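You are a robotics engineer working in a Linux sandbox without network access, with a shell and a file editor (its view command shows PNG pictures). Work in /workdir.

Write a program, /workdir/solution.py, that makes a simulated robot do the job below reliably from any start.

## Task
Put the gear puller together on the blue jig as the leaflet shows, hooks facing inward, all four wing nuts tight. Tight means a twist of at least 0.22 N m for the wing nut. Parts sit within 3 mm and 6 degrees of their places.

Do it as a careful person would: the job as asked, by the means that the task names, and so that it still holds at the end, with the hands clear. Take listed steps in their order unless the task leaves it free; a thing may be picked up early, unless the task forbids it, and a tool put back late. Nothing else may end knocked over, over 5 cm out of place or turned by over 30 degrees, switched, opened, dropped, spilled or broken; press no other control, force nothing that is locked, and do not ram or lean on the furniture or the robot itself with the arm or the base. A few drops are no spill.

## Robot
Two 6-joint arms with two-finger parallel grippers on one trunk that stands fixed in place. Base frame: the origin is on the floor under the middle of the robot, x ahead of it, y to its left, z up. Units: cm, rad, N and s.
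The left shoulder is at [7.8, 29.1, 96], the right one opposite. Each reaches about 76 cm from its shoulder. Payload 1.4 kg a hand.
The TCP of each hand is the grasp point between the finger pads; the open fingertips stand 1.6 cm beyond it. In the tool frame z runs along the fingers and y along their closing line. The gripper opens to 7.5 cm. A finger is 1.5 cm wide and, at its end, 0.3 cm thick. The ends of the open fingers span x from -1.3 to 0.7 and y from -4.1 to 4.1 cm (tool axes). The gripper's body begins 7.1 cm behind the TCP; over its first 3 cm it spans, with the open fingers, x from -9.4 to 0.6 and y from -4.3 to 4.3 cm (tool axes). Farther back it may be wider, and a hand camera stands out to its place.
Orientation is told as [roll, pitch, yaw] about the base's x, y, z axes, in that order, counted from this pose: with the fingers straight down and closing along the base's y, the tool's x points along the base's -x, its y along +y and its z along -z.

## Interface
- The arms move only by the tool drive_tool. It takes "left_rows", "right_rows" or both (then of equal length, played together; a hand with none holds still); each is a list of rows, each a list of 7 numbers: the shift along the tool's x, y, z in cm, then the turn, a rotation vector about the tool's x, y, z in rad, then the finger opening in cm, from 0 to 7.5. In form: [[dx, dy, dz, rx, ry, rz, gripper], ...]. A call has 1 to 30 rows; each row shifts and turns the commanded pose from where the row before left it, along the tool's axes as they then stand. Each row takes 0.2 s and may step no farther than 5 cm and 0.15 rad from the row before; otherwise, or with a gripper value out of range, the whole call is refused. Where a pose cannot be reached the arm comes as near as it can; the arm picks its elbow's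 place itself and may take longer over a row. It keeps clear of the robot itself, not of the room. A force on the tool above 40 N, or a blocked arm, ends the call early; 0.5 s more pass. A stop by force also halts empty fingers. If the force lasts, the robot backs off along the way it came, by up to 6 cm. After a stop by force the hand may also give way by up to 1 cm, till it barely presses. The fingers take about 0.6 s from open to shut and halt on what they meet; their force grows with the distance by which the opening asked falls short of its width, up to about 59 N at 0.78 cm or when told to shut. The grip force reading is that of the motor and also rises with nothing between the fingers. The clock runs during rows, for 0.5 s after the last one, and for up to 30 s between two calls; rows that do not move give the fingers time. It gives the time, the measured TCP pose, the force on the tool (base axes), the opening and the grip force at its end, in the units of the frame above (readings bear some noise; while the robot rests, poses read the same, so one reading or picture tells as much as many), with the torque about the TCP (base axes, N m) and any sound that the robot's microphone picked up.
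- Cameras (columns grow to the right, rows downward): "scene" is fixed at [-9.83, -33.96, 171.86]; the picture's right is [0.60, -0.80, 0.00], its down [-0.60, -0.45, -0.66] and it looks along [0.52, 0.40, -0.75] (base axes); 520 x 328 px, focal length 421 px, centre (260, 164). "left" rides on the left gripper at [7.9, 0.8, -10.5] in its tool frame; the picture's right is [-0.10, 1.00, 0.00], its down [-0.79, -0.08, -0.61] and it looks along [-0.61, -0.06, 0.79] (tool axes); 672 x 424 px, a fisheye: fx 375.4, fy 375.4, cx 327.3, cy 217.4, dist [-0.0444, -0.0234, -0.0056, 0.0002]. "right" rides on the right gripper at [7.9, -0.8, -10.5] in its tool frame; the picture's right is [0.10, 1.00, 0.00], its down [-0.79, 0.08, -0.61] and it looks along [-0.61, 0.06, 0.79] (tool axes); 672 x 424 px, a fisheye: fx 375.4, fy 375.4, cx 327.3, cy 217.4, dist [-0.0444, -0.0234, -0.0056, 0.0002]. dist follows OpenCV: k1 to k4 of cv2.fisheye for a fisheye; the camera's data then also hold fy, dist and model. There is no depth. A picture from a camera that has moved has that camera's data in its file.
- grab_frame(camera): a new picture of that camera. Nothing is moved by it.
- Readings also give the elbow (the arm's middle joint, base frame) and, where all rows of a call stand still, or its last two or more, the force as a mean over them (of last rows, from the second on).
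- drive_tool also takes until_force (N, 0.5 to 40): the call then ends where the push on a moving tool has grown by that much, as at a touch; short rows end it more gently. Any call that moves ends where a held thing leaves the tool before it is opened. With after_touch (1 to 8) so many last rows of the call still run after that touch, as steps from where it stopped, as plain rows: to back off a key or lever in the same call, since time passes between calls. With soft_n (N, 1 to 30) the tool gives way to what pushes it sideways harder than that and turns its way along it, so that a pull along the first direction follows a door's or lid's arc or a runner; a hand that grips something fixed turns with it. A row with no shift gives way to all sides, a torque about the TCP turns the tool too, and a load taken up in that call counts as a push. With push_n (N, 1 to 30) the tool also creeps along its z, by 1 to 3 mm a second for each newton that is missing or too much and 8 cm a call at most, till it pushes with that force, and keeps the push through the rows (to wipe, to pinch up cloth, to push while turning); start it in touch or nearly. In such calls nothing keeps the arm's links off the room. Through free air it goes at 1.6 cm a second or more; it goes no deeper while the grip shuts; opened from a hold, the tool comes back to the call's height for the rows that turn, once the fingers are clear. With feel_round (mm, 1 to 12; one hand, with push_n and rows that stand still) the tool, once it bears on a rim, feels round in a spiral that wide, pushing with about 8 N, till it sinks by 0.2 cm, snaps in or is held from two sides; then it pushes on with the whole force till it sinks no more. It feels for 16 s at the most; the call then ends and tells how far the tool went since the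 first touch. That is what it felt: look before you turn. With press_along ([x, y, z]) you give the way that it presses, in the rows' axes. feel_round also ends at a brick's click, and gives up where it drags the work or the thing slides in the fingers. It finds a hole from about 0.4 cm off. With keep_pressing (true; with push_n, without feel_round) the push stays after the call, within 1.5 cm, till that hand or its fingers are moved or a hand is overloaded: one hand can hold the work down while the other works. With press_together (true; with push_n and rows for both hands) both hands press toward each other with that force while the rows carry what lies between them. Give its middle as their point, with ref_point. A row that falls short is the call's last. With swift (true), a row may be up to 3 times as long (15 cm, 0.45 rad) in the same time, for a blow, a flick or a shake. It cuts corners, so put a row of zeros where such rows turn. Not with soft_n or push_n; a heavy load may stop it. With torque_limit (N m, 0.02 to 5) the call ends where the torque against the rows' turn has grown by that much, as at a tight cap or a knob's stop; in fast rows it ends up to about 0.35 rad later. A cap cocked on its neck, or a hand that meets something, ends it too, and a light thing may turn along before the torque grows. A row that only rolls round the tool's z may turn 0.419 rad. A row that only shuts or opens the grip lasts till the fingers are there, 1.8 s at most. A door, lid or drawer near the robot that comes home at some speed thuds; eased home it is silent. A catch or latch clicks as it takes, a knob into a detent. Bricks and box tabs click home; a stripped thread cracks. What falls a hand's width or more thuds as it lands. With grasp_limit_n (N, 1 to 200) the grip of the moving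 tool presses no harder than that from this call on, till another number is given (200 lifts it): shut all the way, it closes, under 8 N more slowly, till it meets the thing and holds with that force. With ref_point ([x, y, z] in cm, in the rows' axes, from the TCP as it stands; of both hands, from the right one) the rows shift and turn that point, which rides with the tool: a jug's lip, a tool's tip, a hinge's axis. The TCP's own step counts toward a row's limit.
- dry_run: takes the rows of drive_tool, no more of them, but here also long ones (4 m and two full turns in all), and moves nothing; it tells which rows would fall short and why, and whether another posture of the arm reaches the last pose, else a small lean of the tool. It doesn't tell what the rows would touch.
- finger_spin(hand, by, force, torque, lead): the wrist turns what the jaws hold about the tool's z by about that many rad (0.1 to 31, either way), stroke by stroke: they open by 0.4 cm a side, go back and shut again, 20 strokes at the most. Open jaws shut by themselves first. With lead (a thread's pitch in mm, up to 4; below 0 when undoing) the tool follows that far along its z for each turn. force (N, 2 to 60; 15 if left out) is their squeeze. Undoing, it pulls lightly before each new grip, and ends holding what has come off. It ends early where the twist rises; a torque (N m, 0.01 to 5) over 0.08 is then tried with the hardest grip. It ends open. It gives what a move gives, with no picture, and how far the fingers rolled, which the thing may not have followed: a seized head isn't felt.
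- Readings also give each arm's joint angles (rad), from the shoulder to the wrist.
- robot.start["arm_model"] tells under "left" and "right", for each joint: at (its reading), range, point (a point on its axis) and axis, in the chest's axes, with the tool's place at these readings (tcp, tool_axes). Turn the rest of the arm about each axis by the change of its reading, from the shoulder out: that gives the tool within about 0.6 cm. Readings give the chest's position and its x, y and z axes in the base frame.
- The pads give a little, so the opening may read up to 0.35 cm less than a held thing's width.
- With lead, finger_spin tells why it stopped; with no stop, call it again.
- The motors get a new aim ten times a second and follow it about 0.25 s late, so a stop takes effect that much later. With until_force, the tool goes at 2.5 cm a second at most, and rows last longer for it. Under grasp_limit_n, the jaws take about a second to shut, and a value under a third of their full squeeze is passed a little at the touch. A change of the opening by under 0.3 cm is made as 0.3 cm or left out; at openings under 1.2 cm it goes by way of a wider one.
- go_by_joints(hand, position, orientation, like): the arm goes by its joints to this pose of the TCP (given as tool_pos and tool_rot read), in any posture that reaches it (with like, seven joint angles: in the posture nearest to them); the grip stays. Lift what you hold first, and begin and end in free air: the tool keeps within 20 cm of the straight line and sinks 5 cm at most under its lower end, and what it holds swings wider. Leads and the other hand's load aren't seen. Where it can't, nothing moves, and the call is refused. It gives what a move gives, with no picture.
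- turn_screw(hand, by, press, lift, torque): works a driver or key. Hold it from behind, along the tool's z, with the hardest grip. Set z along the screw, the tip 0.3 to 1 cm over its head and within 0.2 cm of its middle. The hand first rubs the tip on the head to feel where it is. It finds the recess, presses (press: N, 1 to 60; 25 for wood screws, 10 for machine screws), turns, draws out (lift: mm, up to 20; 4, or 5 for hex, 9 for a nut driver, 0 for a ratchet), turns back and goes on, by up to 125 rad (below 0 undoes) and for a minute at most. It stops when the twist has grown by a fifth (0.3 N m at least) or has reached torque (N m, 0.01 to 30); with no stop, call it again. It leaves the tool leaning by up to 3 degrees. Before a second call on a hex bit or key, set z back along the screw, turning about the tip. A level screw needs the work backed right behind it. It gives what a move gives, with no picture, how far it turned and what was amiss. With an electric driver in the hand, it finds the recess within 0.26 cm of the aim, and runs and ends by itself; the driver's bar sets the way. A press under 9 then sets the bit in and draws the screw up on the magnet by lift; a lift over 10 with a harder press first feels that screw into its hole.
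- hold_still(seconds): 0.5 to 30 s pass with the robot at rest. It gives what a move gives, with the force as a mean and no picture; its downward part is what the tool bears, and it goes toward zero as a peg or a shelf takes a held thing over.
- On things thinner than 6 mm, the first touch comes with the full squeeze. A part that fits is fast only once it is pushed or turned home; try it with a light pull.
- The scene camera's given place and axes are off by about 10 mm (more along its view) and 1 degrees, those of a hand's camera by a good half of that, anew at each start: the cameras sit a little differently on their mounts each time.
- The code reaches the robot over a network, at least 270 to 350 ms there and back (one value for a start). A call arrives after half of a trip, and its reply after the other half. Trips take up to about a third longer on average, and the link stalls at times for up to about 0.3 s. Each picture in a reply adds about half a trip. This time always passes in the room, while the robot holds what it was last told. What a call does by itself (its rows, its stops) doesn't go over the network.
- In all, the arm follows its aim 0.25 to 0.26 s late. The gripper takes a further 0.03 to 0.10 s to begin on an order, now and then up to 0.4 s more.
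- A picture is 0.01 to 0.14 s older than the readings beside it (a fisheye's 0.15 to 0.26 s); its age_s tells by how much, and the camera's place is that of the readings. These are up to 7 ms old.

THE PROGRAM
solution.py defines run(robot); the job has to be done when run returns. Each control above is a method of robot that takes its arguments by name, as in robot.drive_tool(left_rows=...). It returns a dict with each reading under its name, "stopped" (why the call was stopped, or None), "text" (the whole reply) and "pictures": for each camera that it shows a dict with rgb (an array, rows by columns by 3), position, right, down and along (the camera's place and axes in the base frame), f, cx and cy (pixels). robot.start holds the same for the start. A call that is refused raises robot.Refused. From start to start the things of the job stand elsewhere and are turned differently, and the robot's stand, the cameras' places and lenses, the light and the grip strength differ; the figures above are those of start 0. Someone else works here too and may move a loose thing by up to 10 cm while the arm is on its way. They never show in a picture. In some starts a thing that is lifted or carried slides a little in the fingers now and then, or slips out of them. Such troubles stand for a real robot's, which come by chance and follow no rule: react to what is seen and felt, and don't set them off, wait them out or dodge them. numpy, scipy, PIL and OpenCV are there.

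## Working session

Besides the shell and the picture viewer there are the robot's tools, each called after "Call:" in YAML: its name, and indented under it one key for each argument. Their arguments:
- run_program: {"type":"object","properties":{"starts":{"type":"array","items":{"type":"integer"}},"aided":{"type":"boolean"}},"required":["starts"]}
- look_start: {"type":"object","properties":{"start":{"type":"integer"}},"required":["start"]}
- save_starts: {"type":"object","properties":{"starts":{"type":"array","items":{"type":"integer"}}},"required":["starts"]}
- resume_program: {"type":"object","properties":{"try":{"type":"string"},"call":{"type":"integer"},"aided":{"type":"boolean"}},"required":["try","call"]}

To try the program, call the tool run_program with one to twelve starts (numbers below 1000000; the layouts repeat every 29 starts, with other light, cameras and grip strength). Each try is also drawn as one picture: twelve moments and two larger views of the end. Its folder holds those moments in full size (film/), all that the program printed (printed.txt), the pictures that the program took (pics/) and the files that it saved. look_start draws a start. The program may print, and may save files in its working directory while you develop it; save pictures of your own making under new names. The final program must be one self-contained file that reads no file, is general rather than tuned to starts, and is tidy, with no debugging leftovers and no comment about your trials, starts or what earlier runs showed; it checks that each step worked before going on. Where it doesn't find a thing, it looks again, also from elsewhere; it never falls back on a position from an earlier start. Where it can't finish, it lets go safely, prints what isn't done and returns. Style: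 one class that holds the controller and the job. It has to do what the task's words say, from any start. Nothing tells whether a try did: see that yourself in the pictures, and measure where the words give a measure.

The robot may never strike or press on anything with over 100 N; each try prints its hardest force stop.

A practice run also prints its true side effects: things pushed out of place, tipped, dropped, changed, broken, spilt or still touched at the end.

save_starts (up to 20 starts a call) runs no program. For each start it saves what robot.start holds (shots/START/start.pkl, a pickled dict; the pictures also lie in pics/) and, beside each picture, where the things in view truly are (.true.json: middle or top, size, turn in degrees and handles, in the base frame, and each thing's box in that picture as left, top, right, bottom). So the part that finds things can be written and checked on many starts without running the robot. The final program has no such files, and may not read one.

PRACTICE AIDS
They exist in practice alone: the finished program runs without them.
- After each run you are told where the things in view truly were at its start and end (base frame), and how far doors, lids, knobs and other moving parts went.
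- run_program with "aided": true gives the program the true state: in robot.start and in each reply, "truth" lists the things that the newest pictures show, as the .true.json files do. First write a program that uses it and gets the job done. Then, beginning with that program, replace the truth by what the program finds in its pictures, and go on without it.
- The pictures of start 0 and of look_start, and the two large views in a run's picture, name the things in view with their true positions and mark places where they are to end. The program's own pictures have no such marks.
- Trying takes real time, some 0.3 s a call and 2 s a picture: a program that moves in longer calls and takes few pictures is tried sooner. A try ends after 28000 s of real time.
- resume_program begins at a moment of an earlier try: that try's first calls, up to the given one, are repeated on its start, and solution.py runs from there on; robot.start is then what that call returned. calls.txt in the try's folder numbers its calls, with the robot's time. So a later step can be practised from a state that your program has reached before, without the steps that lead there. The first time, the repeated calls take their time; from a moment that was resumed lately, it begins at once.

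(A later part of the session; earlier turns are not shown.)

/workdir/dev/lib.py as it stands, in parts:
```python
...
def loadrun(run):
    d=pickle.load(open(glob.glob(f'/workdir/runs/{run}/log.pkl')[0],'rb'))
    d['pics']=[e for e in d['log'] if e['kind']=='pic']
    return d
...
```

```bash
cd /workdir; cat src/e_see.py; cat dev/hooks.py dev/aid.py dev/full.py
```

```text
    # ------------------------------------------------------------ finding the things

    def best_views(self, views, point, count):
        """The nearest views that show a point, from different sides."""
        chosen = []
        around = point + np.vstack([np.eye(3), -np.eye(3)]) * 1.2
        shown = [sample(view.usable, pixels_of(view, around), cv2.INTER_NEAREST).mean() for view in views]
        for k in np.argsort([np.linalg.norm(view.pose[:3, 3] - point) + 60 * (1 - part) for view, part in zip(views, shown)]):
            sight = unit(views[k].pose[:3, 3] - point)
            if shown[k] > 0.3 and len(chosen) < count and all(sight @ unit(view.pose[:3, 3] - point) < 0.99 for view in chosen):
                chosen.append(views[k])
        return chosen

    def chart(self, views):
        """Finds the table's top, the leaflet and the boards."""
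        shade = floor_plan(views, TABLE, tint)
        shade = np.clip(shade - np.median(shade[inside(self.jig.pose, (40, 110))]), 0.03, 0.2)
        edge = best_line((np.roll(shade, 2, 0) - np.roll(shade, -2, 0)) * inside(self.jig.pose @ frame(-24 * X), (16, 110)))
        foot = best_patch((np.roll(shade, -3, 0) - np.roll(shade, 3, 0)) * inside(self.jig.pose @ frame(22 * X), (19, 80)) * 6, (2.4, 42), TABLE)[0]
        self.leaflet = foot @ frame(axes=turn(0.3 * Y)) @ frame((4, 0, 13))
        self.boxes = self.stand + [(self.leaflet, np.array([4, 21.2, 15]))]
        self.top = ((CELLS - edge[:2, 3]) @ edge[:2, 0] > 0.5) & inside(self.jig.pose, (68, 119)) & ~inside(foot @ frame(10 * X), (21, 42.6))
        pale = floor_plan(views, BOARD, paleness)
        wood = self.top & ~inside(self.jig.pose, np.add(JIG_SIZE, 1))
        pale = np.clip((pale - np.median(pale[wood])) / 0.06, -0.5, 1.5) * wood
        found = []
        for _ in BOARDS:
            start = best_patch(pale, BOARD_SIZE, BOARD)[0]
            pale[inside(start, BOARD_SIZE)] = 0
            near = self.best_views(views, start[:3, 3], 5)
            fits = {kind: max((settle(near, shape, start @ spin, start, np.array([0.6, 0.6, 0.1, 0.003, 0.003, 0.03]), (), (9, 7, 5, 4, 3, 2.5))
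                               for spin in spins(2)), key=lambda fit: fit.match) for kind, shape in BOARDS.items()}
            found.append(fits)
        found.sort(key=lambda fits: fits['board'].match - fits['rack'].match)
        self.fixtures[1:] = [Item(kind=kind, shape=shape, pose=fits[kind].pose) for (kind, shape), fits in zip(BOARDS.items(), found)]
        self.note('boards', [[round(fit.match, 2) for fit in fits.values()] for fits in found])
        self.heights = np.full(CELLS.shape[:2], TABLE)
        for fixture in self.fixtures:
            size, height = (JIG_SIZE, PLATE) if fixture is self.jig else (BOARD_SIZE, BOARD)
            pose = level(*fixture.pose[:2, 3], height, heading(fixture.pose))
            self.boxes.append((pose @ frame(-Z), np.r_[size, 2] / 2))
            self.heights[inside(pose, size)] = height
            points = carry(pose, fixture.shape.cloud)
            np.maximum.at(self.heights, cell_of(points), points[:, 2])

    def lay(self, part):
        """Corrects the pose of a part that seems to lie a little over, under or aslant the ground."""
        floor = ndimage.minimum_filter(self.heights, 2)[cell_of(carry(part.pose, part.shape.cloud))]
        up = max((part.pose[:3, :3] @ rest[2] for rest in KINDS[part.kind].rests), key=lambda up: up[2])
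        flat = np.ptp(floor) < 0.05 and up[2] > 0.99 and part.kind != 'yoke'
        pose = frame(middle_of(part), turn(np.cross(up, Z) * flat)) @ frame(-middle_of(part)) @ part.pose
        if (rise := np.max(floor - carry(pose, part.shape.cloud)[:, 2])) > -0.3 and (flat or rise > 0):
            part.pose = frame(Z * (rise if flat else min(rise, 0.3))) @ pose

    def strangeness(self, view, test):
        """How surely each pixel shows something that a colour test tells from the wood under it, and how much it counts."""
        shade, cue = (cv2.GaussianBlur(measure(colours(view)), (0, 0), 0.6) for measure in (tint, test))
        pixels = np.moveaxis(np.indices(shade.shape)[::-1], 0, -1)
        low = ground(view, pixels, TABLE)
        high = low + (view.pose[:3, 3] - low) * (PLATE - TABLE) / (view.pose[2, 3] - TABLE)
        plate = inside(self.jig.pose, np.add(JIG_SIZE, -0.5), high)
        wood = self.top[cell_of(low)] & ~inside(self.jig.pose, np.add(JIG_SIZE, 0.6), high) & ~inside(self.jig.pose, np.add(JIG_SIZE, 0.6), low)
        weight = view.usable * (plate | wood)
        plain = wood & (view.usable > 0) & (shade < -0.15) & (shade > -0.75)
        filled = np.where(plain, cue, np.median(cue[plain]) if plain.any() else 0)
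        usual = cv2.medianBlur(np.uint8(np.clip(128 + 160 * filled, 0, 255)), 51) / 160 - 0.8
        value = np.maximum(np.where(plate, (0.42 - shade) / 0.2, (cue - usual - 0.05) / 0.1), (-0.8 - shade) / 0.2)
        verdict = np.dstack([np.clip(value, 0, 1), weight]).astype(np.float32)
        paint(verdict, view, carry(self.leaflet, list(product((-4.3, 0), (-21.2, -7, 7, 21.2), (-13, 0, 15)))), (0, 0), 2)
        for thing in [self.jig] + self.parts:
            self.explain(view, verdict, thing)
        return verdict

    def explain(self, view, verdict, thing):
        if thing.pose is not None:
            for part in thing.shape.prisms[thing is self.jig:]:
                paint(verdict, view, carry(thing.pose, part.corners), (0, 0), 2)

    def guesses(self, kind, seed, views, verdicts):
        """The poses in which a part, resting at a seed point, best fills what is strange there, and how far each may lean."""
        shape, chance, count = KINDS[kind].shape, np.random.default_rng(0), 120
        size = np.ptp(shape.cloud, axis=0).max()
        step, corner = 0.15 + size / 60, np.r_[seed - 0.8 * size - 0.5, TABLE]
        grid = np.moveaxis(np.indices(np.ceil(np.array([1.6 * size + 1, 1.6 * size + 1, 6]) / step).astype(int)), 0, -1)
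        volume = gather(views, verdicts, grid * step + corner, 0.15)
        points = thin(shape.cloud, 0.35 + size / 25)
        middle, floor, found = points.mean(0), ndimage.minimum_filter(self.heights, 2), []
        uneven = np.ptp(self.heights[np.linalg.norm(CELLS - seed, axis=-1) < 0.6 * size]) > 0.3
        for rest, sway in product(KINDS[kind].rests, [KINDS[kind].sway] if kind == 'yoke' else [0, KINDS[kind].sway][:1 + uneven]):
            states = np.c_[np.tile(seed, (12, 1)), np.arange(12) * np.pi / 6, np.zeros((12, 2))]
            noise = np.array([0, 0, 0.2, sway, sway * min(1, 6 / size)])
            for shrink in (1, 1, 0.6, 0.4, 0.25, 0.15):
                tried = (states[:, None] + chance.normal(size=(12, count, 5)) * noise * shrink * (np.arange(count) > 0)[:, None]).reshape(-1, 5)
                axes = Rotation.from_euler('ZYX', tried[:, 2:]).as_matrix() @ rest
                world = (points - middle) @ axes.transpose(0, 2, 1)
                if not noise[0]:
                    tried[:, :2] -= world[np.arange(len(tried)), chance.integers(len(points), size=len(tried)), :2]
                    noise[:2] = 0.25 + size / 25
                world[..., :2] += tried[:, None, :2]
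                rise = np.max(floor[cell_of(world)] - world[..., 2], 1)
                world[..., 2] += rise[:, None]
                fill = ndimage.map_coordinates(volume, np.moveaxis((world - corner) / step, -1, 0), order=1).mean(1)
                best = np.arange(12) * count + fill.reshape(12, count).argmax(1)
                states = tried[best]
            poses = []
            for k in best[np.argsort(-fill[best])]:
                pose = frame((*tried[k, :2], rise[k]), axes[k]) @ frame(-middle)
                if len(poses) < 2 and all(likeness(kind, pose, other) > 0.08 * size for other in poses):
                    poses.append(pose)
                    found.append((fill[k], pose, sway))
        least = max(0.75 * max(fill for fill, _, _ in found), 0.4 if size > 6 else 0.3)
        return [(pose, sway) for fill, pose, sway in found if fill > least]

    def silhouette(self, views, verdicts, shape, pose):
        """The share of a shape's silhouettes that is strange, and that part's mean area less the rest's."""
        strange, whole, shown = 0, 1e-6, 1e-6
        for view, verdict in zip(views, verdicts):
            mask = np.zeros(view.usable.shape, np.uint8)
            for part in shape.prisms:
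                paint(mask, view, carry(pose, part.corners), 1)
            value, weight = verdict[cv2.erode(mask, np.ones((2, 2), np.uint8)) > 0].T
            area = (np.linalg.norm(view.pose[:3, 3] - pose[:3, 3]) / view.lens.f) ** 2
            strange, whole, shown = strange + value @ weight * area, whole + weight.sum() * area, shown + weight.sum() / max(len(weight), 1)
        return strange / whole, (strange - 0.5 * (whole - strange)) / shown

    def identify(self, kinds, seed, views, verdicts):
        """The part that best accounts for something strange at a seed point."""
        def some(point, count):
            chosen = self.best_views(views, point, count)
            return chosen, [verdicts[views.index(view)] for view in chosen]

        def rate(kind, pose, sway, turns=None):
            shape, pivot, lean = KINDS[kind].shape, carry(pose, KINDS[kind].middle), 0.01 + 0.5 * sway
            near, spread = some(pivot, 4), np.array([0.3, 0.3, 0.1 + lean, lean, lean, 0.3])
            if turns is None:
                fit = settle(near[0], shape, pose, frame(pivot), spread, others, (8, 6, 5, 4, 3, 2.5, 2.5) if shape.radius > 5 else (4, 3, 3, 2.5, 2.5))
            else:
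                fit = refit(near[0], shape, pose, pivot, spread, others, 7.5, turns / shape.radius)
            share, area = self.silhouette(*near, shape, fit.pose)
            return Item(kind=kind, pose=fit.pose, sway=sway, merit=fit.match * min(share + 0.35, 1),
                        rank=fit.match ** 1.5 * max(area, 0.2) ** 0.5 * (0.85 if sway else 1))

        wide, others = some(np.r_[seed, self.heights[cell_of(seed)] + 1], 7), self.others(views[0], None)
        fits = []
        for kind in kinds if len(wide[0]) > 1 else ():
            rough = [rate(kind, pose, sway) for pose, sway in self.guesses(kind, seed, *wide)]
            best = max(rough, key=lambda fit: fit.rank, default=None)
            fits += [best, rate(kind, best.pose, best.sway, np.arange(-2, 3) * 0.4)] if best and best.merit > 0.15 else []
        self.note('identify', seed.round(1), ['%s%s t%d m%.2f r%.2f' % (fit.kind, '*' * (fit.sway > 0), np.degrees(np.arccos(fit.pose[2, 2])), fit.merit, fit.rank) for fit in fits])
        return max(fits, key=lambda fit: fit.rank, default=None)

    def missing(self, kind):
        return KINDS[kind].count - sum(part.kind == kind for part in self.parts)

    def find_parts(self, views, least=0.3):
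        """Finds the parts that are not yet known: on the rack, then anywhere, the big ones first."""
        def add(found):
            self.parts.append(Item(kind=found.kind, shape=KINDS[found.kind].shape, pose=found.pose, sway=found.sway, grip=None, seat=None,
                                   merit=found.merit))
            for view, verdict in zip(views, verdicts):
                self.explain(view, verdict, self.parts[-1])

        verdicts, used = [], None
        for kind, slot in SLOTS:
            pose = self.fixtures[1].pose @ slot
            if self.missing(kind) and all(np.linalg.norm(part.pose[:3, 3] - pose[:3, 3]) > 1.5 for part in self.parts):
                fit = settle(self.best_views(views, pose[:3, 3], 4), KINDS[kind].shape, pose, pose, np.array([0.2, 0.2, 0.05, 0.01, 0.01, 0.03]),
                             self.others(views[0], None), (4, 3, 2.5))
                self.note('slot', kind, fit.match)
                if fit.match > 0.45:
                    add(Item(kind=kind, pose=fit.pose, sway=0, merit=fit.match))
        for kinds, area, test in ((['yoke'], 6, tint), (['jaw', 'link'], 9, tint), (['bolt', 'nut'], 0.6, tint), (['washer'], 1, yellowness)):
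            if not any(map(self.missing, kinds)):
                continue
            if test is not used:
                verdicts[:], used = [self.strangeness(view, test) for view in views], test
            if kinds == ['yoke']:
                plan = floor_plan(views, TABLE + 2.5, lambda rgb: tint(rgb) < -0.9) * self.top
            else:
                plan = np.max([gather(views, verdicts, np.dstack([CELLS, self.heights + rise]), 0.15) for rise in (0.4, 1.2)], 0)
            plan = cv2.GaussianBlur(plan, (0, 0), area ** 0.5)
            peaks, fits = np.argwhere((plan == ndimage.maximum_filter(plan, 5)) & (plan > 0.25)), []
            for peak in peaks[np.argsort(-plan[tuple(peaks.T)])][:24]:
                seed = CELLS[tuple(peak)]
                if all(np.linalg.norm(carry(fit.pose, KINDS[fit.kind].shape.cloud)[:, :2] - seed, axis=1).min() > 0.9 for fit in fits):
                    fit = self.identify([kind for kind in kinds if self.missing(kind)], seed, views, verdicts)
                    fits += [fit] if fit and fit.merit > least else []
            for fit in sorted(fits, key=lambda fit: -fit.merit):
                middle = middle_of(fit)
                if self.missing(fit.kind) and all(np.linalg.norm((carry(part.pose, part.shape.cloud) - middle) * (1, 1, 0.3), axis=1).min() > 0.7 for part in self.parts):
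                    add(fit)


import pickle, time
cv2.setNumThreads(1)
np.set_printoptions(precision=2, suppress=True, linewidth=200)
T_START=time.time(); LIMIT=60
class Spy:
    def __init__(s, robot):
        s.r=robot; s.start=robot.start; s.Refused=robot.Refused; s.log=[]; s.n=0; s.job=None; s.last=robot.start
    def __getattr__(s, name):
        f=getattr(s.r,name)
        def call(**k):
            if time.time()-T_START>LIMIT*60: raise TimeoutError('dev limit')
            r=f(**k); s.n+=1; s.last=r
            if r.get('stopped') or any('out of reach' in key for key in r): say('!!',s.n,name,r.get('stopped'),[r[t] for t in r if 'out of reach' in t])
            snd=[l for l in r['text'].split('\n') if 'sound' in l or 'hear' in l or 'micro' in l]
            if snd: say('!! sound',s.n,snd)
            return r
        return call
import builtins,sys,traceback
def say(*a):
    with open('log.txt','a') as f: builtins.print(*a,file=f)
def fmt(x):
    if isinstance(x,np.ndarray) and x.shape==(6,): return '[%5.1f %5.1f %5.1f |%5.1f %5.1f %5.1f]'%(*x[:3]*10,*np.degrees(x[3:]))
    if isinstance(x,np.ndarray) and x.shape==(3,): return '[%5.1f %5.1f %5.1f]'%(*x*10,)
    if isinstance(x,float): return '%.2f'%x
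    return str(x)
class Dev(Assembler):
    def note(s,*a):
        say(s.robot.n,*map(fmt,a))
        if s.log and s.log[-1]['kind']=='pic' and 'tag' not in s.log[-1]: s.log[-1]['tag']=a[0]
    def __init__(s, robot):
        spy=Spy(robot); super().__init__(spy); s.log=[]; s.t0=time.time()
    def look(s, arm, *a, **k):
        v=super().look(arm,*a,**k); r=s.robot.last; pic=dict(r['pictures'][arm.name])
        pic['rgb']=cv2.imencode('.jpg',pic['rgb'],[cv2.IMWRITE_JPEG_QUALITY,97,cv2.IMWRITE_JPEG_SAMPLING_FACTOR,cv2.IMWRITE_JPEG_SAMPLING_FACTOR_444])[1]
        v.n=s.robot.n
        s.log.append(dict(kind='pic',n=s.robot.n,h=arm.name,pic=pic,truth=r.get('truth'),t=s.now['time_s'],q=v.joints,aim=arm.aim.copy(),op=v.opening,pose=v.pose.copy(),error=arm.error.copy(),
            white=arm.white,jig=s.jig.pose,parts=[(p.kind,p.pose,p.grip if p is arm.held else None,p.seat is not None) for p in s.parts]))
        return v
    def drive(s, arm, aims, *a, **k):
        q0=s.joints(arm); ok=super().drive(arm,aims,*a,**k)
        s.log.append(dict(kind='move',n=s.robot.n,h=arm.name,q0=q0,aim=arm.aim.copy(),q=s.joints(arm),t=s.now['time_s'],F=s.now[arm.name+'_ft_force'],M=s.now[arm.name+'_moment'],op=s.opening(arm),ff=s.now[arm.name+'_finger_force']))
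        return ok
    def save(s):
        st={k:v for k,v in s.robot.start.items()}
        pickle.dump(dict(start=st,log=s.log),open('log.pkl','wb'))

def dump(j,name):
    """the job's state, for resume_program"""
    idx=lambda L,x: None if x is None else next(k for k,y in enumerate(L) if y is x)
    d=dict(arms=[{k:v for k,v in vars(a).items() if k!='held'} for a in j.arms],held=[idx(j.parts,a.held) for a in j.arms],active=idx(j.arms,j.active),
      fixtures=[f.pose for f in j.fixtures],boxes=j.boxes,stand=j.stand,leaflet=j.leaflet,top=j.top,heights=None if j.heights is None else j.heights.astype(np.float32),
      parts=[{**{k:v for k,v in vars(p).items() if k!='shape'},'seat':idx(j.seats,p.seat)} for p in j.parts],tight=[s.tight for s in j.seats],n=j.robot.n)
    pickle.dump(d,open(f'state_{name}.pkl','wb')); say('STATE',name,j.robot.n)
def load(robot,path,cls=None):
    d=pickle.load(open(path,'rb')); j=(cls or Dev).__new__(cls or Dev)
    j.robot=Spy(robot); j.robot.n=d['n']; j.now=robot.start; j.log=[]; j.t0=time.time()
    j.arms=[Item(**a,held=None) for a in d['arms']]; j.active=None if d['active'] is None else j.arms[d['active']]
    j.jig=Item(kind='jig',shape=jig_shape(),pose=d['fixtures'][0]); j.seats=seats(); j.sightings=[]
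    for k in ('boxes','stand','leaflet','top','heights'): setattr(j,k,d[k])
    j.fixtures=[j.jig]+[Item(kind=k,shape=s,pose=p) for (k,s),p in zip(BOARDS.items(),d['fixtures'][1:])]
    j.parts=[Item(**p,shape=KINDS[p['kind']].shape) for p in d['parts']]
    for p in j.parts:
        if p.seat is not None: p.seat=j.seats[p.seat]; p.seat.part=p
    for s,t in zip(j.seats,d['tight']): s.tight=t
    for a,h in zip(j.arms,d['held']): a.held=None if h is None else j.parts[h]
    return j
_load=load
def load(robot,path,cls=None):
    j=_load(robot,path,cls); j.landmark,j.setbacks,j.chance=j.jig.shape,[],np.random.default_rng(0)
    stand=Assembler(Item(start=pickle.load(open('/workdir/shots/0/start.pkl','rb')))).stand; j.boxes=stand+j.boxes[len(j.stand):]; j.stand=stand
    for seat in j.seats:
        if seat.part: j.book(seat.part,seat)
    return j
LIMIT=65
class Full(Dev):
    def fill(s,seat):
        k=s.seats.index(seat); dump(s,f's{k}'); s.save(); say('######## seat',k,seat.kind,'t',s.now['time_s'],'cpu',round(time.process_time()),'real',round((time.time()-T_START)/60,1))
        super().fill(seat)
    def get_ready(s):
        super().get_ready()
        for p in s.parts: say('part',p.kind,p.pose[:3,3].round(1),'up',fmt(float(p.pose[2,2])),'merit',fmt(p.merit))
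def run(robot):
    j=Full(robot)
    try: j.work(); say('END',j.now['time_s'],'cpu',time.process_time(),'real',round((time.time()-T_START)/60,1))
    except Exception: say(traceback.format_exc()); print('crashed')
    finally: j.save()
```

```bash
cd /workdir; grep -v -E 'identify|review| jig |slot' runs/032_start44/log.txt | cut -c1-200 | head -220
```

```text
98 boards [[0.56, 0.6], [0.35, 0.67]]
part link [ 49.4 -43.3  75.7] up 1.00 merit 0.76
part link [ 49.5 -49.1  75.6] up 1.00 merit 0.85
part link [ 49.5 -54.9  75.6] up 1.00 merit 0.84
part link [ 49.5 -60.8  75.6] up 1.00 merit 0.81
part washer [ 33.6 -43.3  75.6] up 1.00 merit 0.71
part washer [ 33.7 -49.1  75.6] up 1.00 merit 0.63
part washer [ 33.8 -54.9  75.6] up 1.00 merit 0.64
part washer [ 33.8 -60.8  75.6] up 1.00 merit 0.58
part yoke [58.8 15.2 75.7] up 1.00 merit 0.75
part jaw [36.6 -8.  76.1] up 0.99 merit 0.85
part jaw [29.1 20.2 75.5] up -1.00 merit 0.69
part nut [ 32.4 -71.8  74. ] up 1.00 merit 0.71
part nut [ 29.8 -16.2  74. ] up 1.00 merit 0.69
part bolt [ 20.6 -51.5  74. ] up 1.00 merit 0.67
part bolt [ 64.7 -49.8  74.1] up 1.00 merit 0.66
part bolt [ 25.4 -29.8  74.1] up 1.00 merit 0.66
part bolt [ 26.7 -20.6  74.1] up 1.00 merit 0.65
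part nut [ 39.  -35.8  74. ] up 1.00 merit 0.59
STATE s0 194
######## seat 0 bolt t 346.3 cpu 87 real 8.4
194 === move bolt jaw right False 4.55 [36.6, -8.0, 76.1] 1.36 1.75 346.30
199 refit jaw 0.79 [ -0.1  -1.0   1.2 | -0.3  -0.5  -0.1]
203 reach [ -1.1  -0.9  -0.3 | -0.2  -0.8   0.1]
204 shut 1.75 1.76 50.50
206 held jaw 0.91 [  0.2   0.9  -0.6 | -0.7  -0.5  -0.0] 1.76
214 refit jaw 0.88 [  0.9  -2.0   2.0 | -0.3   0.0  -0.1]
214 === move bolt bolt right True 0.79 [26.7, -20.6, 74.0] -10.00 1.00 395.10
217 refit bolt 0.67 [ -0.5  -1.0  -0.2 |  0.1   0.1  -1.5]
223 reach [ -0.2   0.6   1.0 |  0.2  -0.0  -0.4]
224 shut 1.00 0.85 51.50
226 held bolt 0.78 [ -0.0   0.1  -0.2 | -0.7   0.1   0.4] 0.85
230 held bolt 0.71 [ -0.2   0.1  -0.3 |  0.2   0.1  -0.4] 0.85
231 aimed [  1.1  -1.3   9.8 | -0.2  -0.1  -0.5]
232 tap [  0.2  -0.8   4.1 |  0.1   0.1   0.0]
233 shaken [ -0.1   0.1  -0.3 | -0.0   0.1   0.6]
234 seat bolt 0.70 [  0.1  -0.1   0.1 |  0.3   0.3   0.0] else (0.65, array([-0.01,  0.05,  0.24, -0.02,  0.01, -0.  ]))
237 seat bolt 0.66 [  0.0  -0.1   0.1 | -0.1  -0.3   0.1] else (0.7, array([ 0.01,  0.05,  0.28, -0.02, -0.03,  0.  ]))
STATE s1 237
######## seat 1 bolt t 432.2 cpu 90 real 9.4
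237 === move bolt bolt right True 1.40 [25.4, -29.8, 74.0] -15.00 1.00 432.20
240 refit bolt 0.67 [ -1.3   1.2  -0.1 | -0.1   0.0   0.2]
242 reach [  0.6  -0.8   0.3 |  0.1   0.2  -0.0]
243 shut 1.00 0.85 50.80
245 held bolt 0.71 [  0.1  -0.0   0.0 |  0.3   0.1  -0.1] 0.85
249 held bolt 0.64 [  0.0  -0.0   0.1 | -0.2  -0.1   0.1] 0.85
251 aimed [ -0.0   0.5  11.4 |  0.2   0.1   0.4]
252 tap [ -0.9   0.8   2.6 | -0.1   0.3   0.2]
253 shaken [ -0.6   0.7   0.7 | -0.2   0.5   0.7]
254 seat bolt 0.76 [  0.0   0.0   0.8 | -0.1   0.2  -0.0] else (0.82, array([-0.  , -0.03,  0.28,  0.01,  0.01, -0.  ]))
257 seat bolt 0.62 [ -0.2   0.2   0.1 |  0.3   0.2  -0.0] else (0.66, array([-0.03, -0.01,  0.28,  0.03,  0.01, -0.  ]))
STATE s2 257
######## seat 2 bolt t 464.0 cpu 91 real 9.9
257 === move bolt bolt right True 0.21 [20.6, -51.5, 74.0] -5.00 1.00 464.00
260 refit bolt 0.78 [  0.0  -0.1  -0.7 |  0.0  -0.3  -2.9]
266 reach [  0.4   0.4   0.6 | -0.0  -0.3  -0.6]
267 shut 1.00 0.85 50.80
269 held bolt 0.83 [ -0.1  -0.1  -0.1 | -0.1  -0.2  -1.0] 0.85
273 held bolt 0.82 [ -0.0  -0.1  -0.1 |  0.3   0.3  -0.8] 0.85
275 aimed [  0.3  -0.2  10.4 |  0.3   0.2   0.1]
276 tap [  0.5  -0.1   3.9 |  0.4   0.5  -0.1]
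277 shaken [ -0.2   0.2   0.8 |  0.3   0.7   0.5]
278 seat bolt 0.80 [  0.1  -0.1   1.2 |  0.0   0.7   0.0] else (0.79, array([-0.02, -0.04,  0.24, -0.  , -0.  ,  0.  ]))
281 seat bolt 0.80 [  0.1  -0.1  -0.0 |  0.1  -0.3   0.1] else (0.64, array([-0.08, -0.06,  0.2 , -0.02,  0.04,  0.  ]))
STATE s3 281
######## seat 3 bolt t 502.0 cpu 92 real 10.4
281 === move bolt bolt right True 8.32 [64.7, -49.8, 74.0] 50.00 1.00 502.00
284 refit bolt 0.62 [  3.8   0.2   0.5 | -0.0   0.1  -5.3]
289 reach [  9.2   2.7   5.1 | -0.4   0.4   0.6]
289 !! trouble the fingers did not get round a bolt
441 === move bolt nut right False 3.56 [29.8, -16.2, 74.0] -0.00 1.88 774.90
446 refit nut 0.75 [ -1.0   1.0  -0.0 |  0.1  -0.0  -0.4]
449 reach [  2.3  -0.9   1.2 |  0.5   0.4  -0.0]
450 shut 1.88 1.78 51.30
452 held nut 0.64 [ -0.0   0.2  -0.6 |  0.8   0.8   1.0] 1.78
533 !! trouble no way was found to bring a bolt to its place
677 === move bolt bolt right False 9.37 [64.8, -49.9, 74.0] 55.00 1.00 1243.50
682 refit bolt 0.68 [  1.9   0.9   1.0 | -0.0   0.0 -13.9]
682 === move bolt bolt right False 9.31 [64.9, -49.7, 74.0] 55.00 1.00 1274.00
685 refit bolt 0.70 [  2.2   0.7   0.3 | -0.1   0.0   2.2]
690 reach [  6.0   1.4   3.1 | -0.4   0.2   1.1]
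690 !! trouble the fingers did not get round a bolt
754 === move bolt bolt right False 11.66 [64.7, -49.7, 74.0] 55.00 1.00 1403.40
757 refit bolt 0.70 [  5.1   0.5  -0.7 | -0.0  -0.0  -4.8]
760 reach [  9.9   4.9   6.4 | -0.7   0.8   0.9]
760 !! trouble the fingers did not get round a bolt
768 === move bolt bolt right False 11.26 [64.7, -49.7, 74.0] 55.00 1.00 1445.30
771 refit bolt 0.73 [  1.7  -0.8   1.1 | -0.0   0.0 -14.0]
771 === move bolt bolt right True 11.10 [64.8, -49.6, 74.0] 55.00 1.00 1463.00
774 refit bolt 0.69 [  1.3   0.3   0.7 | -0.1   0.0   2.4]
777 reach [  8.5   0.8   2.7 | -0.1   0.7   0.8]
777 !! trouble the fingers did not get round a bolt
785 === move bolt bolt right False 12.00 [64.7, -49.7, 74.0] 55.00 1.00 1489.20
788 refit bolt 0.65 [  2.2  -0.8   0.5 | -0.0   0.0 -18.6]
788 === move bolt bolt right False 11.85 [64.9, -49.6, 74.0] 55.00 1.00 1505.50
791 refit bolt 0.65 [  2.3   1.6   0.6 | -0.0   0.1   0.0]
796 reach [  5.8   2.3   3.6 | -0.1   0.2   0.0]
796 !! trouble the fingers did not get round a bolt
804 === move bolt bolt right False 12.50 [64.8, -49.7, 74.0] 55.00 1.00 1534.90
807 refit bolt 0.67 [  7.1   0.3  -0.5 |  0.0  -0.0  -1.5]
812 reach [  6.9   0.2   1.4 | -0.0   0.4   0.8]
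812 !! trouble the fingers did not get round a bolt
820 === move bolt bolt right False 14.42 [64.7, -49.7, 74.0] 55.00 1.00 1570.10
823 refit bolt 0.71 [ -3.8  -4.3  -0.5 |  0.0   0.1 -18.2]
823 !! trouble no way was found to bring a bolt to its place
967 === move bolt bolt right False 13.56 [64.8, -49.8, 74.0] 55.00 1.00 1843.20
972 refit bolt 0.66 [  4.5   0.3   0.1 | -0.1   0.0 -16.4]
972 !! trouble no way was found to bring a bolt to its place
END 1882.2 cpu 473.193169201 real 34.3
```

```bash
cd /workdir; cat dev/pic.py dev/moves.py dev/plansim.py; cat dev/far.py dev/farjaw.py | head -80; ls runs | tail -30
```

```text
"""pic.py RUN call[,call..] [w] [scale] [overlay] : crops round the fingertips"""
exec(open('/workdir/dev/lib.py').read())
import os
w=int(sys.argv[2]) if len(sys.argv)>2 else 160; sc=int(sys.argv[3]) if len(sys.argv)>3 else 3; ov=len(sys.argv)>4
ims=[];tags=[];D={}
for spec in sys.argv[1].split(','):
    if ':' in spec: run,spec=spec.split(':')
    if run not in D: D[run]=loadrun(run)
    e=min(D[run]['pics'],key=lambda e:abs(e['n']-int(spec))); v=viewof(e)
    v.raw=(255*(v.raw/255)**0.7).astype(np.uint8)
    A=make_arm(e['h'],pickle.load(open('/workdir/shots/0/start.pkl','rb'))); A.error=e['error']; T=tool_at(A,e['q'])
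    th=[(KINDS[k].shape,p if g is None else T@g) for k,p,g,s in e['parts']]
    im=draw(v,(th if sys.argv[4]=='all' else [(KINDS[t.kind].shape,e['jig']@t.pose) for t in seats() if t.kind in sys.argv[4].split(',')]) if ov else [],th if ov and sys.argv[4]=='all' else [],sc)
    x=int(np.clip(int(os.environ.get("CX",335))-w/2,0,672-w)); h=min(424,w*4//5); y=int(np.clip(int(os.environ.get('CY',215))-h/2,0,424-h))
    ims.append(cv2.rotate(im[y*sc:(y+h)*sc,x*sc:(x+w)*sc],cv2.ROTATE_180)); tags.append(f"{run} #{e['n']} {e.get('tag','')}")
mont(ims,'/workdir/tmp/a.png',max(1,1400//(w*sc)),1,tags)
exec(open('/workdir/dev/lib.py').read())
d=loadrun(sys.argv[1]); a,b=map(int,sys.argv[2:4]); A={n:make_arm(n,pickle.load(open('/workdir/shots/0/start.pkl','rb'))) for n in ('left','right')}
for e in d['log']:
    if e['kind']=='pic': A[e['h']].error=e['error']
    if e['kind']=='move' and a<=e['n']<=b:
        T=tool_at(A[e['h']],e['q'])
        print(e['n'],e['h'][0],'p',T[:3,3].round(2),'q',e['q'].round(2),'dq',np.round((e['q']-e['q0'])*1e3).astype(int),'lag',np.round((e['aim']-e['q'])*1e3).astype(int),'F',e['F'],e['op'])
exec(open('/workdir/dev/data.py').read())
import os
FULL=os.environ.get('FULL')
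def sim(s):
    j=job(s); t=time.time(); out=[]
    pass
    for seat in j.seats:
        for n in range(7):
            try: m=j.next_move(seat)
            except Failed as e:
                out.append(f'FAIL[{seat.kind}{seat.pose[0,3]:.0f}]')
                for p in j.parts:
                    if j.suits(p,seat):
                        g=grips_of(p.kind); T=p.pose@g.tools; st=np.array([j.strain(a,T) for a in j.arms]); hc=j.hold_costs(p,[p.pose],2,1.2)
                        out.append(f"<{p.pose[:3,3].round(1)} up{p.pose[2,2]:.2f} yaw{np.degrees(heading(p.pose)):.0f} reach{np.isfinite(st).sum(1)} ok{np.isfinite(hc).sum((0,2))} seat{np.isfinite(j.seat_goals(p,seat)[1]).sum((0,2))}>")
                p=next((p for p in j.parts if j.suits(p,seat)),None)
                if p: p.seat=seat; p.pose=j.jig.pose@seat.pose
                seat.part=p or 1; break
            T=m.pose@m.tool; p=m.part
            tag=f"{p.kind[0]}{'' if m.seat else '~'}{m.arm.name[0].upper()}{np.degrees(np.arcsin(-T[2,0])):.0f}"+(f"/{np.degrees(np.arcsin(T[2,1])):.0f}" if abs(T[2,1])>.1 else '')+('H' if m.width==.7 else 'T' if m.width>4 else '')+('^' if p.pose[2,2]<.5 and p.kind!='jaw' else '')+(f"({m.cost:.0f})" if m.cost>5 else '')
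            out.append(tag); p.pose=m.pose
            if KINDS[p.kind].topple and p.pose[2,2]>.5: p.pose=level(*p.pose[:2,3],j.heights[cell_of(p.pose[:3,3])],heading(p.pose)) if not m.seat else p.pose
            if m.seat: p.seat=seat; seat.part=p; break
        else: out.append('LOOP')
    print(s,j.jig.pose[:2,3].round(0),f'{time.time()-t:.0f}s',' '.join(o for o in out if FULL or '(' in o or '<' in o or 'FAIL' in o or '~' in o),flush=True)
if __name__=='__main__':
    t=time.time(); print({k:len(grips_of(k).costs) for k in KINDS},time.time()-t)
    for s in sys.argv[1:]: sim(int(s))
exec(open('/workdir/dev/data.py').read())
for s in map(int,sys.argv[1:]):
    j=job(s); p=next(p for p in j.parts if p.kind=='bolt'); seat=j.seats[0]; g=grips_of('bolt')
    goals,costs=j.seat_goals(p,seat)
    T=np.array([x.pose for x in goals])[:,None]@g.tools; out={}
    for ai,a in enumerate(j.arms):
        q=postures(a,frame(1.2*Z)@T,0.1); q0=postures(a,T,0.1)
        for gi,k in zip(*np.nonzero(np.isfinite(costs[:,ai]))):
            t=round(np.degrees(np.arcsin(-T[gi,k,2,0]))); b=min(q[gi,k,2],q0[gi,k,2])+a.error[2]-STRAIGHT
            if g.widths[k]<2 and b>out.get((a.name[0],t),(0,))[0]: out[a.name[0],t]=(round(float(b),2),round(float(costs[gi,ai,k]),1))
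    print(s,(j.jig.pose@seat.pose)[:3,3].round(1),{k:v for k,v in sorted(out.items()) if k[1]>=15})
exec(open('/workdir/dev/data.py').read())
for s in map(int,sys.argv[1:]):
    j=job(s); seat=j.seats[7]; P=j.jig.pose@seat.pose; out=[]
    for a in j.arms:
      for lean in (0,5,10,15,20,25,30):
        best=(0,)
        for y,yaw,tilt,sg in product((-4.6,-3.7,-5.6,-6.6),(90,270),range(-45,50,5),(1,-1)):
            T=P@level(0.17,y,0,np.radians(yaw))@frame(axes=turn(X*np.radians(sg*lean)))@frame(Z*1.0,turn(-Y*np.radians(tilt))@DOWN)
            q=postures(a,frame(3.3*Z)@T,0.05); q0=postures(a,T,0.05)
            if np.isfinite(q[0]) and np.isfinite(q0[0]):
                b=min(q[2],q0[2])+a.error[2]-STRAIGHT
                if b>best[0]: best=(round(b,2),tilt,y)
        if best[0]: out.append(f'{a.name[0]}{lean}:{best}')
    print(s,P[:2,3].round(1),round(np.degrees(heading(P))),' '.join(out))
029_start33
029_start37
029_start42
029_start48
029_start51
029_start53
030_start29
030_start42
030_start48
030_start51
030_start53
031_start29
031_start42
031_start48
031_start51
031_start53
032_start29
032_start32
032_start33
032_start37
032_start39
032_start42
032_start44
032_start48
032_start51
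032_start53
032_start54
033_start0
033_start2
033_start4
```

```bash
cd /workdir; python3 dev/moves.py 032_start44 282 292; python3 dev/moves.py 032_start44 683 691; python3 - <<'E'
exec(open('/workdir/dev/lib.py').read())
d=loadrun('032_start44'); e=d['pics'][-1]; print(e['h'],e['error'].round(3))
E
python3 dev/pic.py 032_start44:284,685,757,774 300 2 all; cat tmp/anom.py; cat dev/x2.py
```

```text
282 r p [ 60.71 -52.41  81.8 ] q [-0.54  1.17  0.79  0.77  0.82 -0.94] dq [ -967   432  -707  -267  -715 -1068] lag [  4  37 -15  -7 -15  -4] F [-2.0, 1.7, 2.0] 2.84
285 r p [ 62.51 -50.66  79.44] q [-0.5   1.16  0.93  0.53  0.87 -0.79] dq [  48  -12  142 -241   52  152] lag [  7  -5   9 -20  20  14] F [4.1, -4.0, -0.7] 2.84
286 r p [ 62.62 -50.85  79.47] q [-0.5   1.16  0.93  0.52  0.87 -0.79] dq [-2  1 -2 -7  2  1] lag [ -1  -4  -3 -25  -4  17] F [-0.9, 0.3, 0.2] 2.84
287 r p [ 64.14 -49.77  78.15] q [-0.47  1.23  0.83  0.53  0.89 -0.76] dq [  30   77 -100   10   15   32] lag [  8  32 -28  19  18  12] F [-8.3, 3.9, 1.0] 2.84
288 r p [ 64.34 -49.95  78.38] q [-0.47  1.23  0.83  0.52  0.89 -0.76] dq [ -2  -3   4 -14  -3  -2] lag [ -1  -1  -7 -25 -25   1] F [-0.3, 0.5, 1.7] 2.84
289 r p [ 63.94 -49.73  77.05] q [-0.47  1.25  0.84  0.52  0.89 -0.76] dq [ 1 21  3  0  3  2] lag [ 1 32  2 20 14 -2] F [-0.5, 0.5, 1.2] 2.84
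290 r p [ 64.   -49.76  77.14] q [-0.47  1.25  0.83  0.52  0.89 -0.76] dq [ 0  0 -1 -1 -1 -2] lag [-1 -4 -2 -2 -1  2] F [1.1, -0.2, -1.5] 3.64
291 r p [ 64.12 -49.73  83.84] q [-0.47  1.17  0.72  0.71  0.89 -0.76] dq [   2  -76 -119  197    1    2] lag [  1 -53   2  11   3   1] F [-0.9, 0.7, -2.7] 3.64
292 r p [ 57.61 -50.81  87.23] q [-0.43  0.97  0.86  0.92  1.29 -0.55] dq [  36 -204  139  206  405  211] lag [  9 -37  14  28  20  14] F [7.5, -3.8, 0.5] 7.51
683 r p [ 61.14 -51.62  82.41] q [-0.53  0.98  1.23  0.27  0.84 -0.69] dq [ -1   3 -37  30 -14 -24] lag [  0  24 -13  17 -12 -11] F [-4.9, 3.2, 0.3] 2.23
686 r p [ 62.57 -50.7   79.26] q [-0.51  1.09  1.12  0.28  0.83 -0.71] dq [  22  119 -108   15  -14  -18] lag [  8  23 -16  21 -14  -9] F [-6.3, 3.9, 0.9] 2.23
687 r p [ 62.52 -50.74  79.36] q [-0.51  1.09  1.12  0.28  0.82 -0.7 ] dq [-3 -1  1 -1 -6  9] lag [  0  -5  -2  -1 -18  14] F [-1.4, 0.5, 0.7] 2.23
688 r p [ 64.53 -49.93  78.4 ] q [-0.48  1.16  1.03  0.28  0.85 -0.67] dq [ 34  71 -98  -2  35  31] lag [  7  27 -14  -1  16  14] F [-6.6, 2.7, 0.8] 2.23
689 r p [ 64.49 -49.85  78.55] q [-0.48  1.16  1.03  0.28  0.85 -0.66] dq [-2 -2  1  0 -9 11] lag [ -1  -4  -2   0 -20  12] F [-1.8, 0.7, -0.3] 2.23
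690 r p [ 64.16 -49.71  77.31] q [-0.48  1.18  1.03  0.28  0.85 -0.66] dq [ 0 20  0  0  4  0] lag [ 1 34  7 22 13 -2] F [-1.6, 1.6, 6.7] 2.23
691 r p [ 64.25 -49.71  77.43] q [-0.48  1.18  1.02  0.28  0.85 -0.65] dq [ 1 -1 -1 -2  0  2] lag [-2 -5 -1  0 -2 -2] F [-1.1, 0.5, 0.3] 3.02
right [ 0.009  0.015  0.001 -0.035  0.011  0.001  0.103  0.067  0.429 -0.     0.003  0.002 -0.004 -0.064 -0.052  0.002 -0.019  0.001]
exec(open('/workdir/dev/lib.py').read())
say=print
class Dev(Assembler): pass
Spy=lambda r:r
exec(open('/workdir/dev/aid.py').read())
def study(run,st,lo,hi):
    D=loadrun(run); j=load(Item(start=D['start']),f'/workdir/runs/{run}/state_{st}.pkl'); A={a.name:a for a in j.arms}; j.note=lambda *a:0
    print(run,[a.error[:6] for a in j.arms])
    for e in D['pics']:
        if lo<=e['n']<=hi and e['op']<7 and e['q'][2]<0.62:
            a=A[e['h']]; p=dict(e['pic']);p['rgb']=rgb(e); v=j.view_of(a,p,e['q'],e['op']); best=None
            for d4,dn in [(0,0),(-.04,0),(-.08,0),(-.12,0),(.04,0),(.08,0)]:
                q=e['q']+np.array([0,0,0,d4,0,0]); v.pose,v.tool=j.camera(a,q),tool_at(a,q); f=j.jig_fit(v,0.7)
                if f and (best is None or f.match>best[0]): best=(f.match,j.jig.pose@inverse(f.pose)@v.tool)
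                if best and best[0]>0.62: break
            if best is None: print(e['n'],e['h'][0],'none',e['q']); continue
            T=tool_at(a,e['q']); qt=postures(a,best[1],-0.3); d=(qt-e['q'])*1e3
            print(e['n'],e['h'][0],'%.2f'%best[0],'q',e['q'].round(2),'true-read',d.round(),'dp',((best[1]-T)[:3,3]*10).round(1),'rot',(rotvec(best[1][:3,:3]@T[:3,:3].T)*1e3).round(),'lag',((e['aim']-e['q'])*1e3).round())
study(sys.argv[1],sys.argv[2],int(sys.argv[3]),int(sys.argv[4]))
LIMIT=8
class Exp(Dev):
    def rep(s,tag,arm,ref):
        q=s.joints(arm); T=forward(arm,q,False)[0]; A=forward(arm,arm.aim,False)[0]
        say('%-10s'%tag,'t',s.now['time_s'],'q-ref',((q-ref)*1e3).round(),'aim-ref',((arm.aim-ref)*1e3).round(),'lag',((arm.aim-q)*1e3).round(),'dp',fmt(A[:3,3]-T[:3,3]),'F',s.now[arm.name+'_ft_force'])
    def probe(s,mode):
        arm=s.arms[0]; s.anchor(arm); s.active=arm; arm.sag*=0
        null=np.array([0,-0.5,1,-0.5,0,0]); sh=np.eye(6)[1]
        for elbow in (1.0,0.65,0.5,0.4):
            ref=np.array([0.7,1.2-0.5*elbow,elbow,1.45-0.5*elbow+0.1,1.57,0]); say('=== elbow',elbow,forward(arm,ref,False)[0][:3,3])
            s.drive(arm,[ref,ref]); s.rep('there',arm,ref); s.anchor(arm,ref); s.rep('anchor',arm,ref)
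            for name,step in (('null+',0.1*null),('null-',-0.1*null),('sh+',0.06*sh),('sh-',-0.06*sh),('zero',0*sh)):
                if mode==0: s.drive(arm,[ref+step]*2)
                elif mode==1: s.anchor(arm,ref+step)
                else: s.drive(arm,[arm.aim+(ref+step-arm.aim)*k/8 for k in range(1,9)])
                s.rep(name,arm,ref)
                s.now=s.robot.hold_still(seconds=1); s.rep('  hold',arm,ref)
                s.drive(arm,[arm.aim]*5); s.rep('  zeros',arm,ref)
def run(robot):
    j=Exp(robot)
    try: j.probe(int(robot.start['left_tool_pos'][0]*100+robot.start['left_tool_pos'][1]*100+0.5)%3)
    except Exception: say(traceback.format_exc())
```

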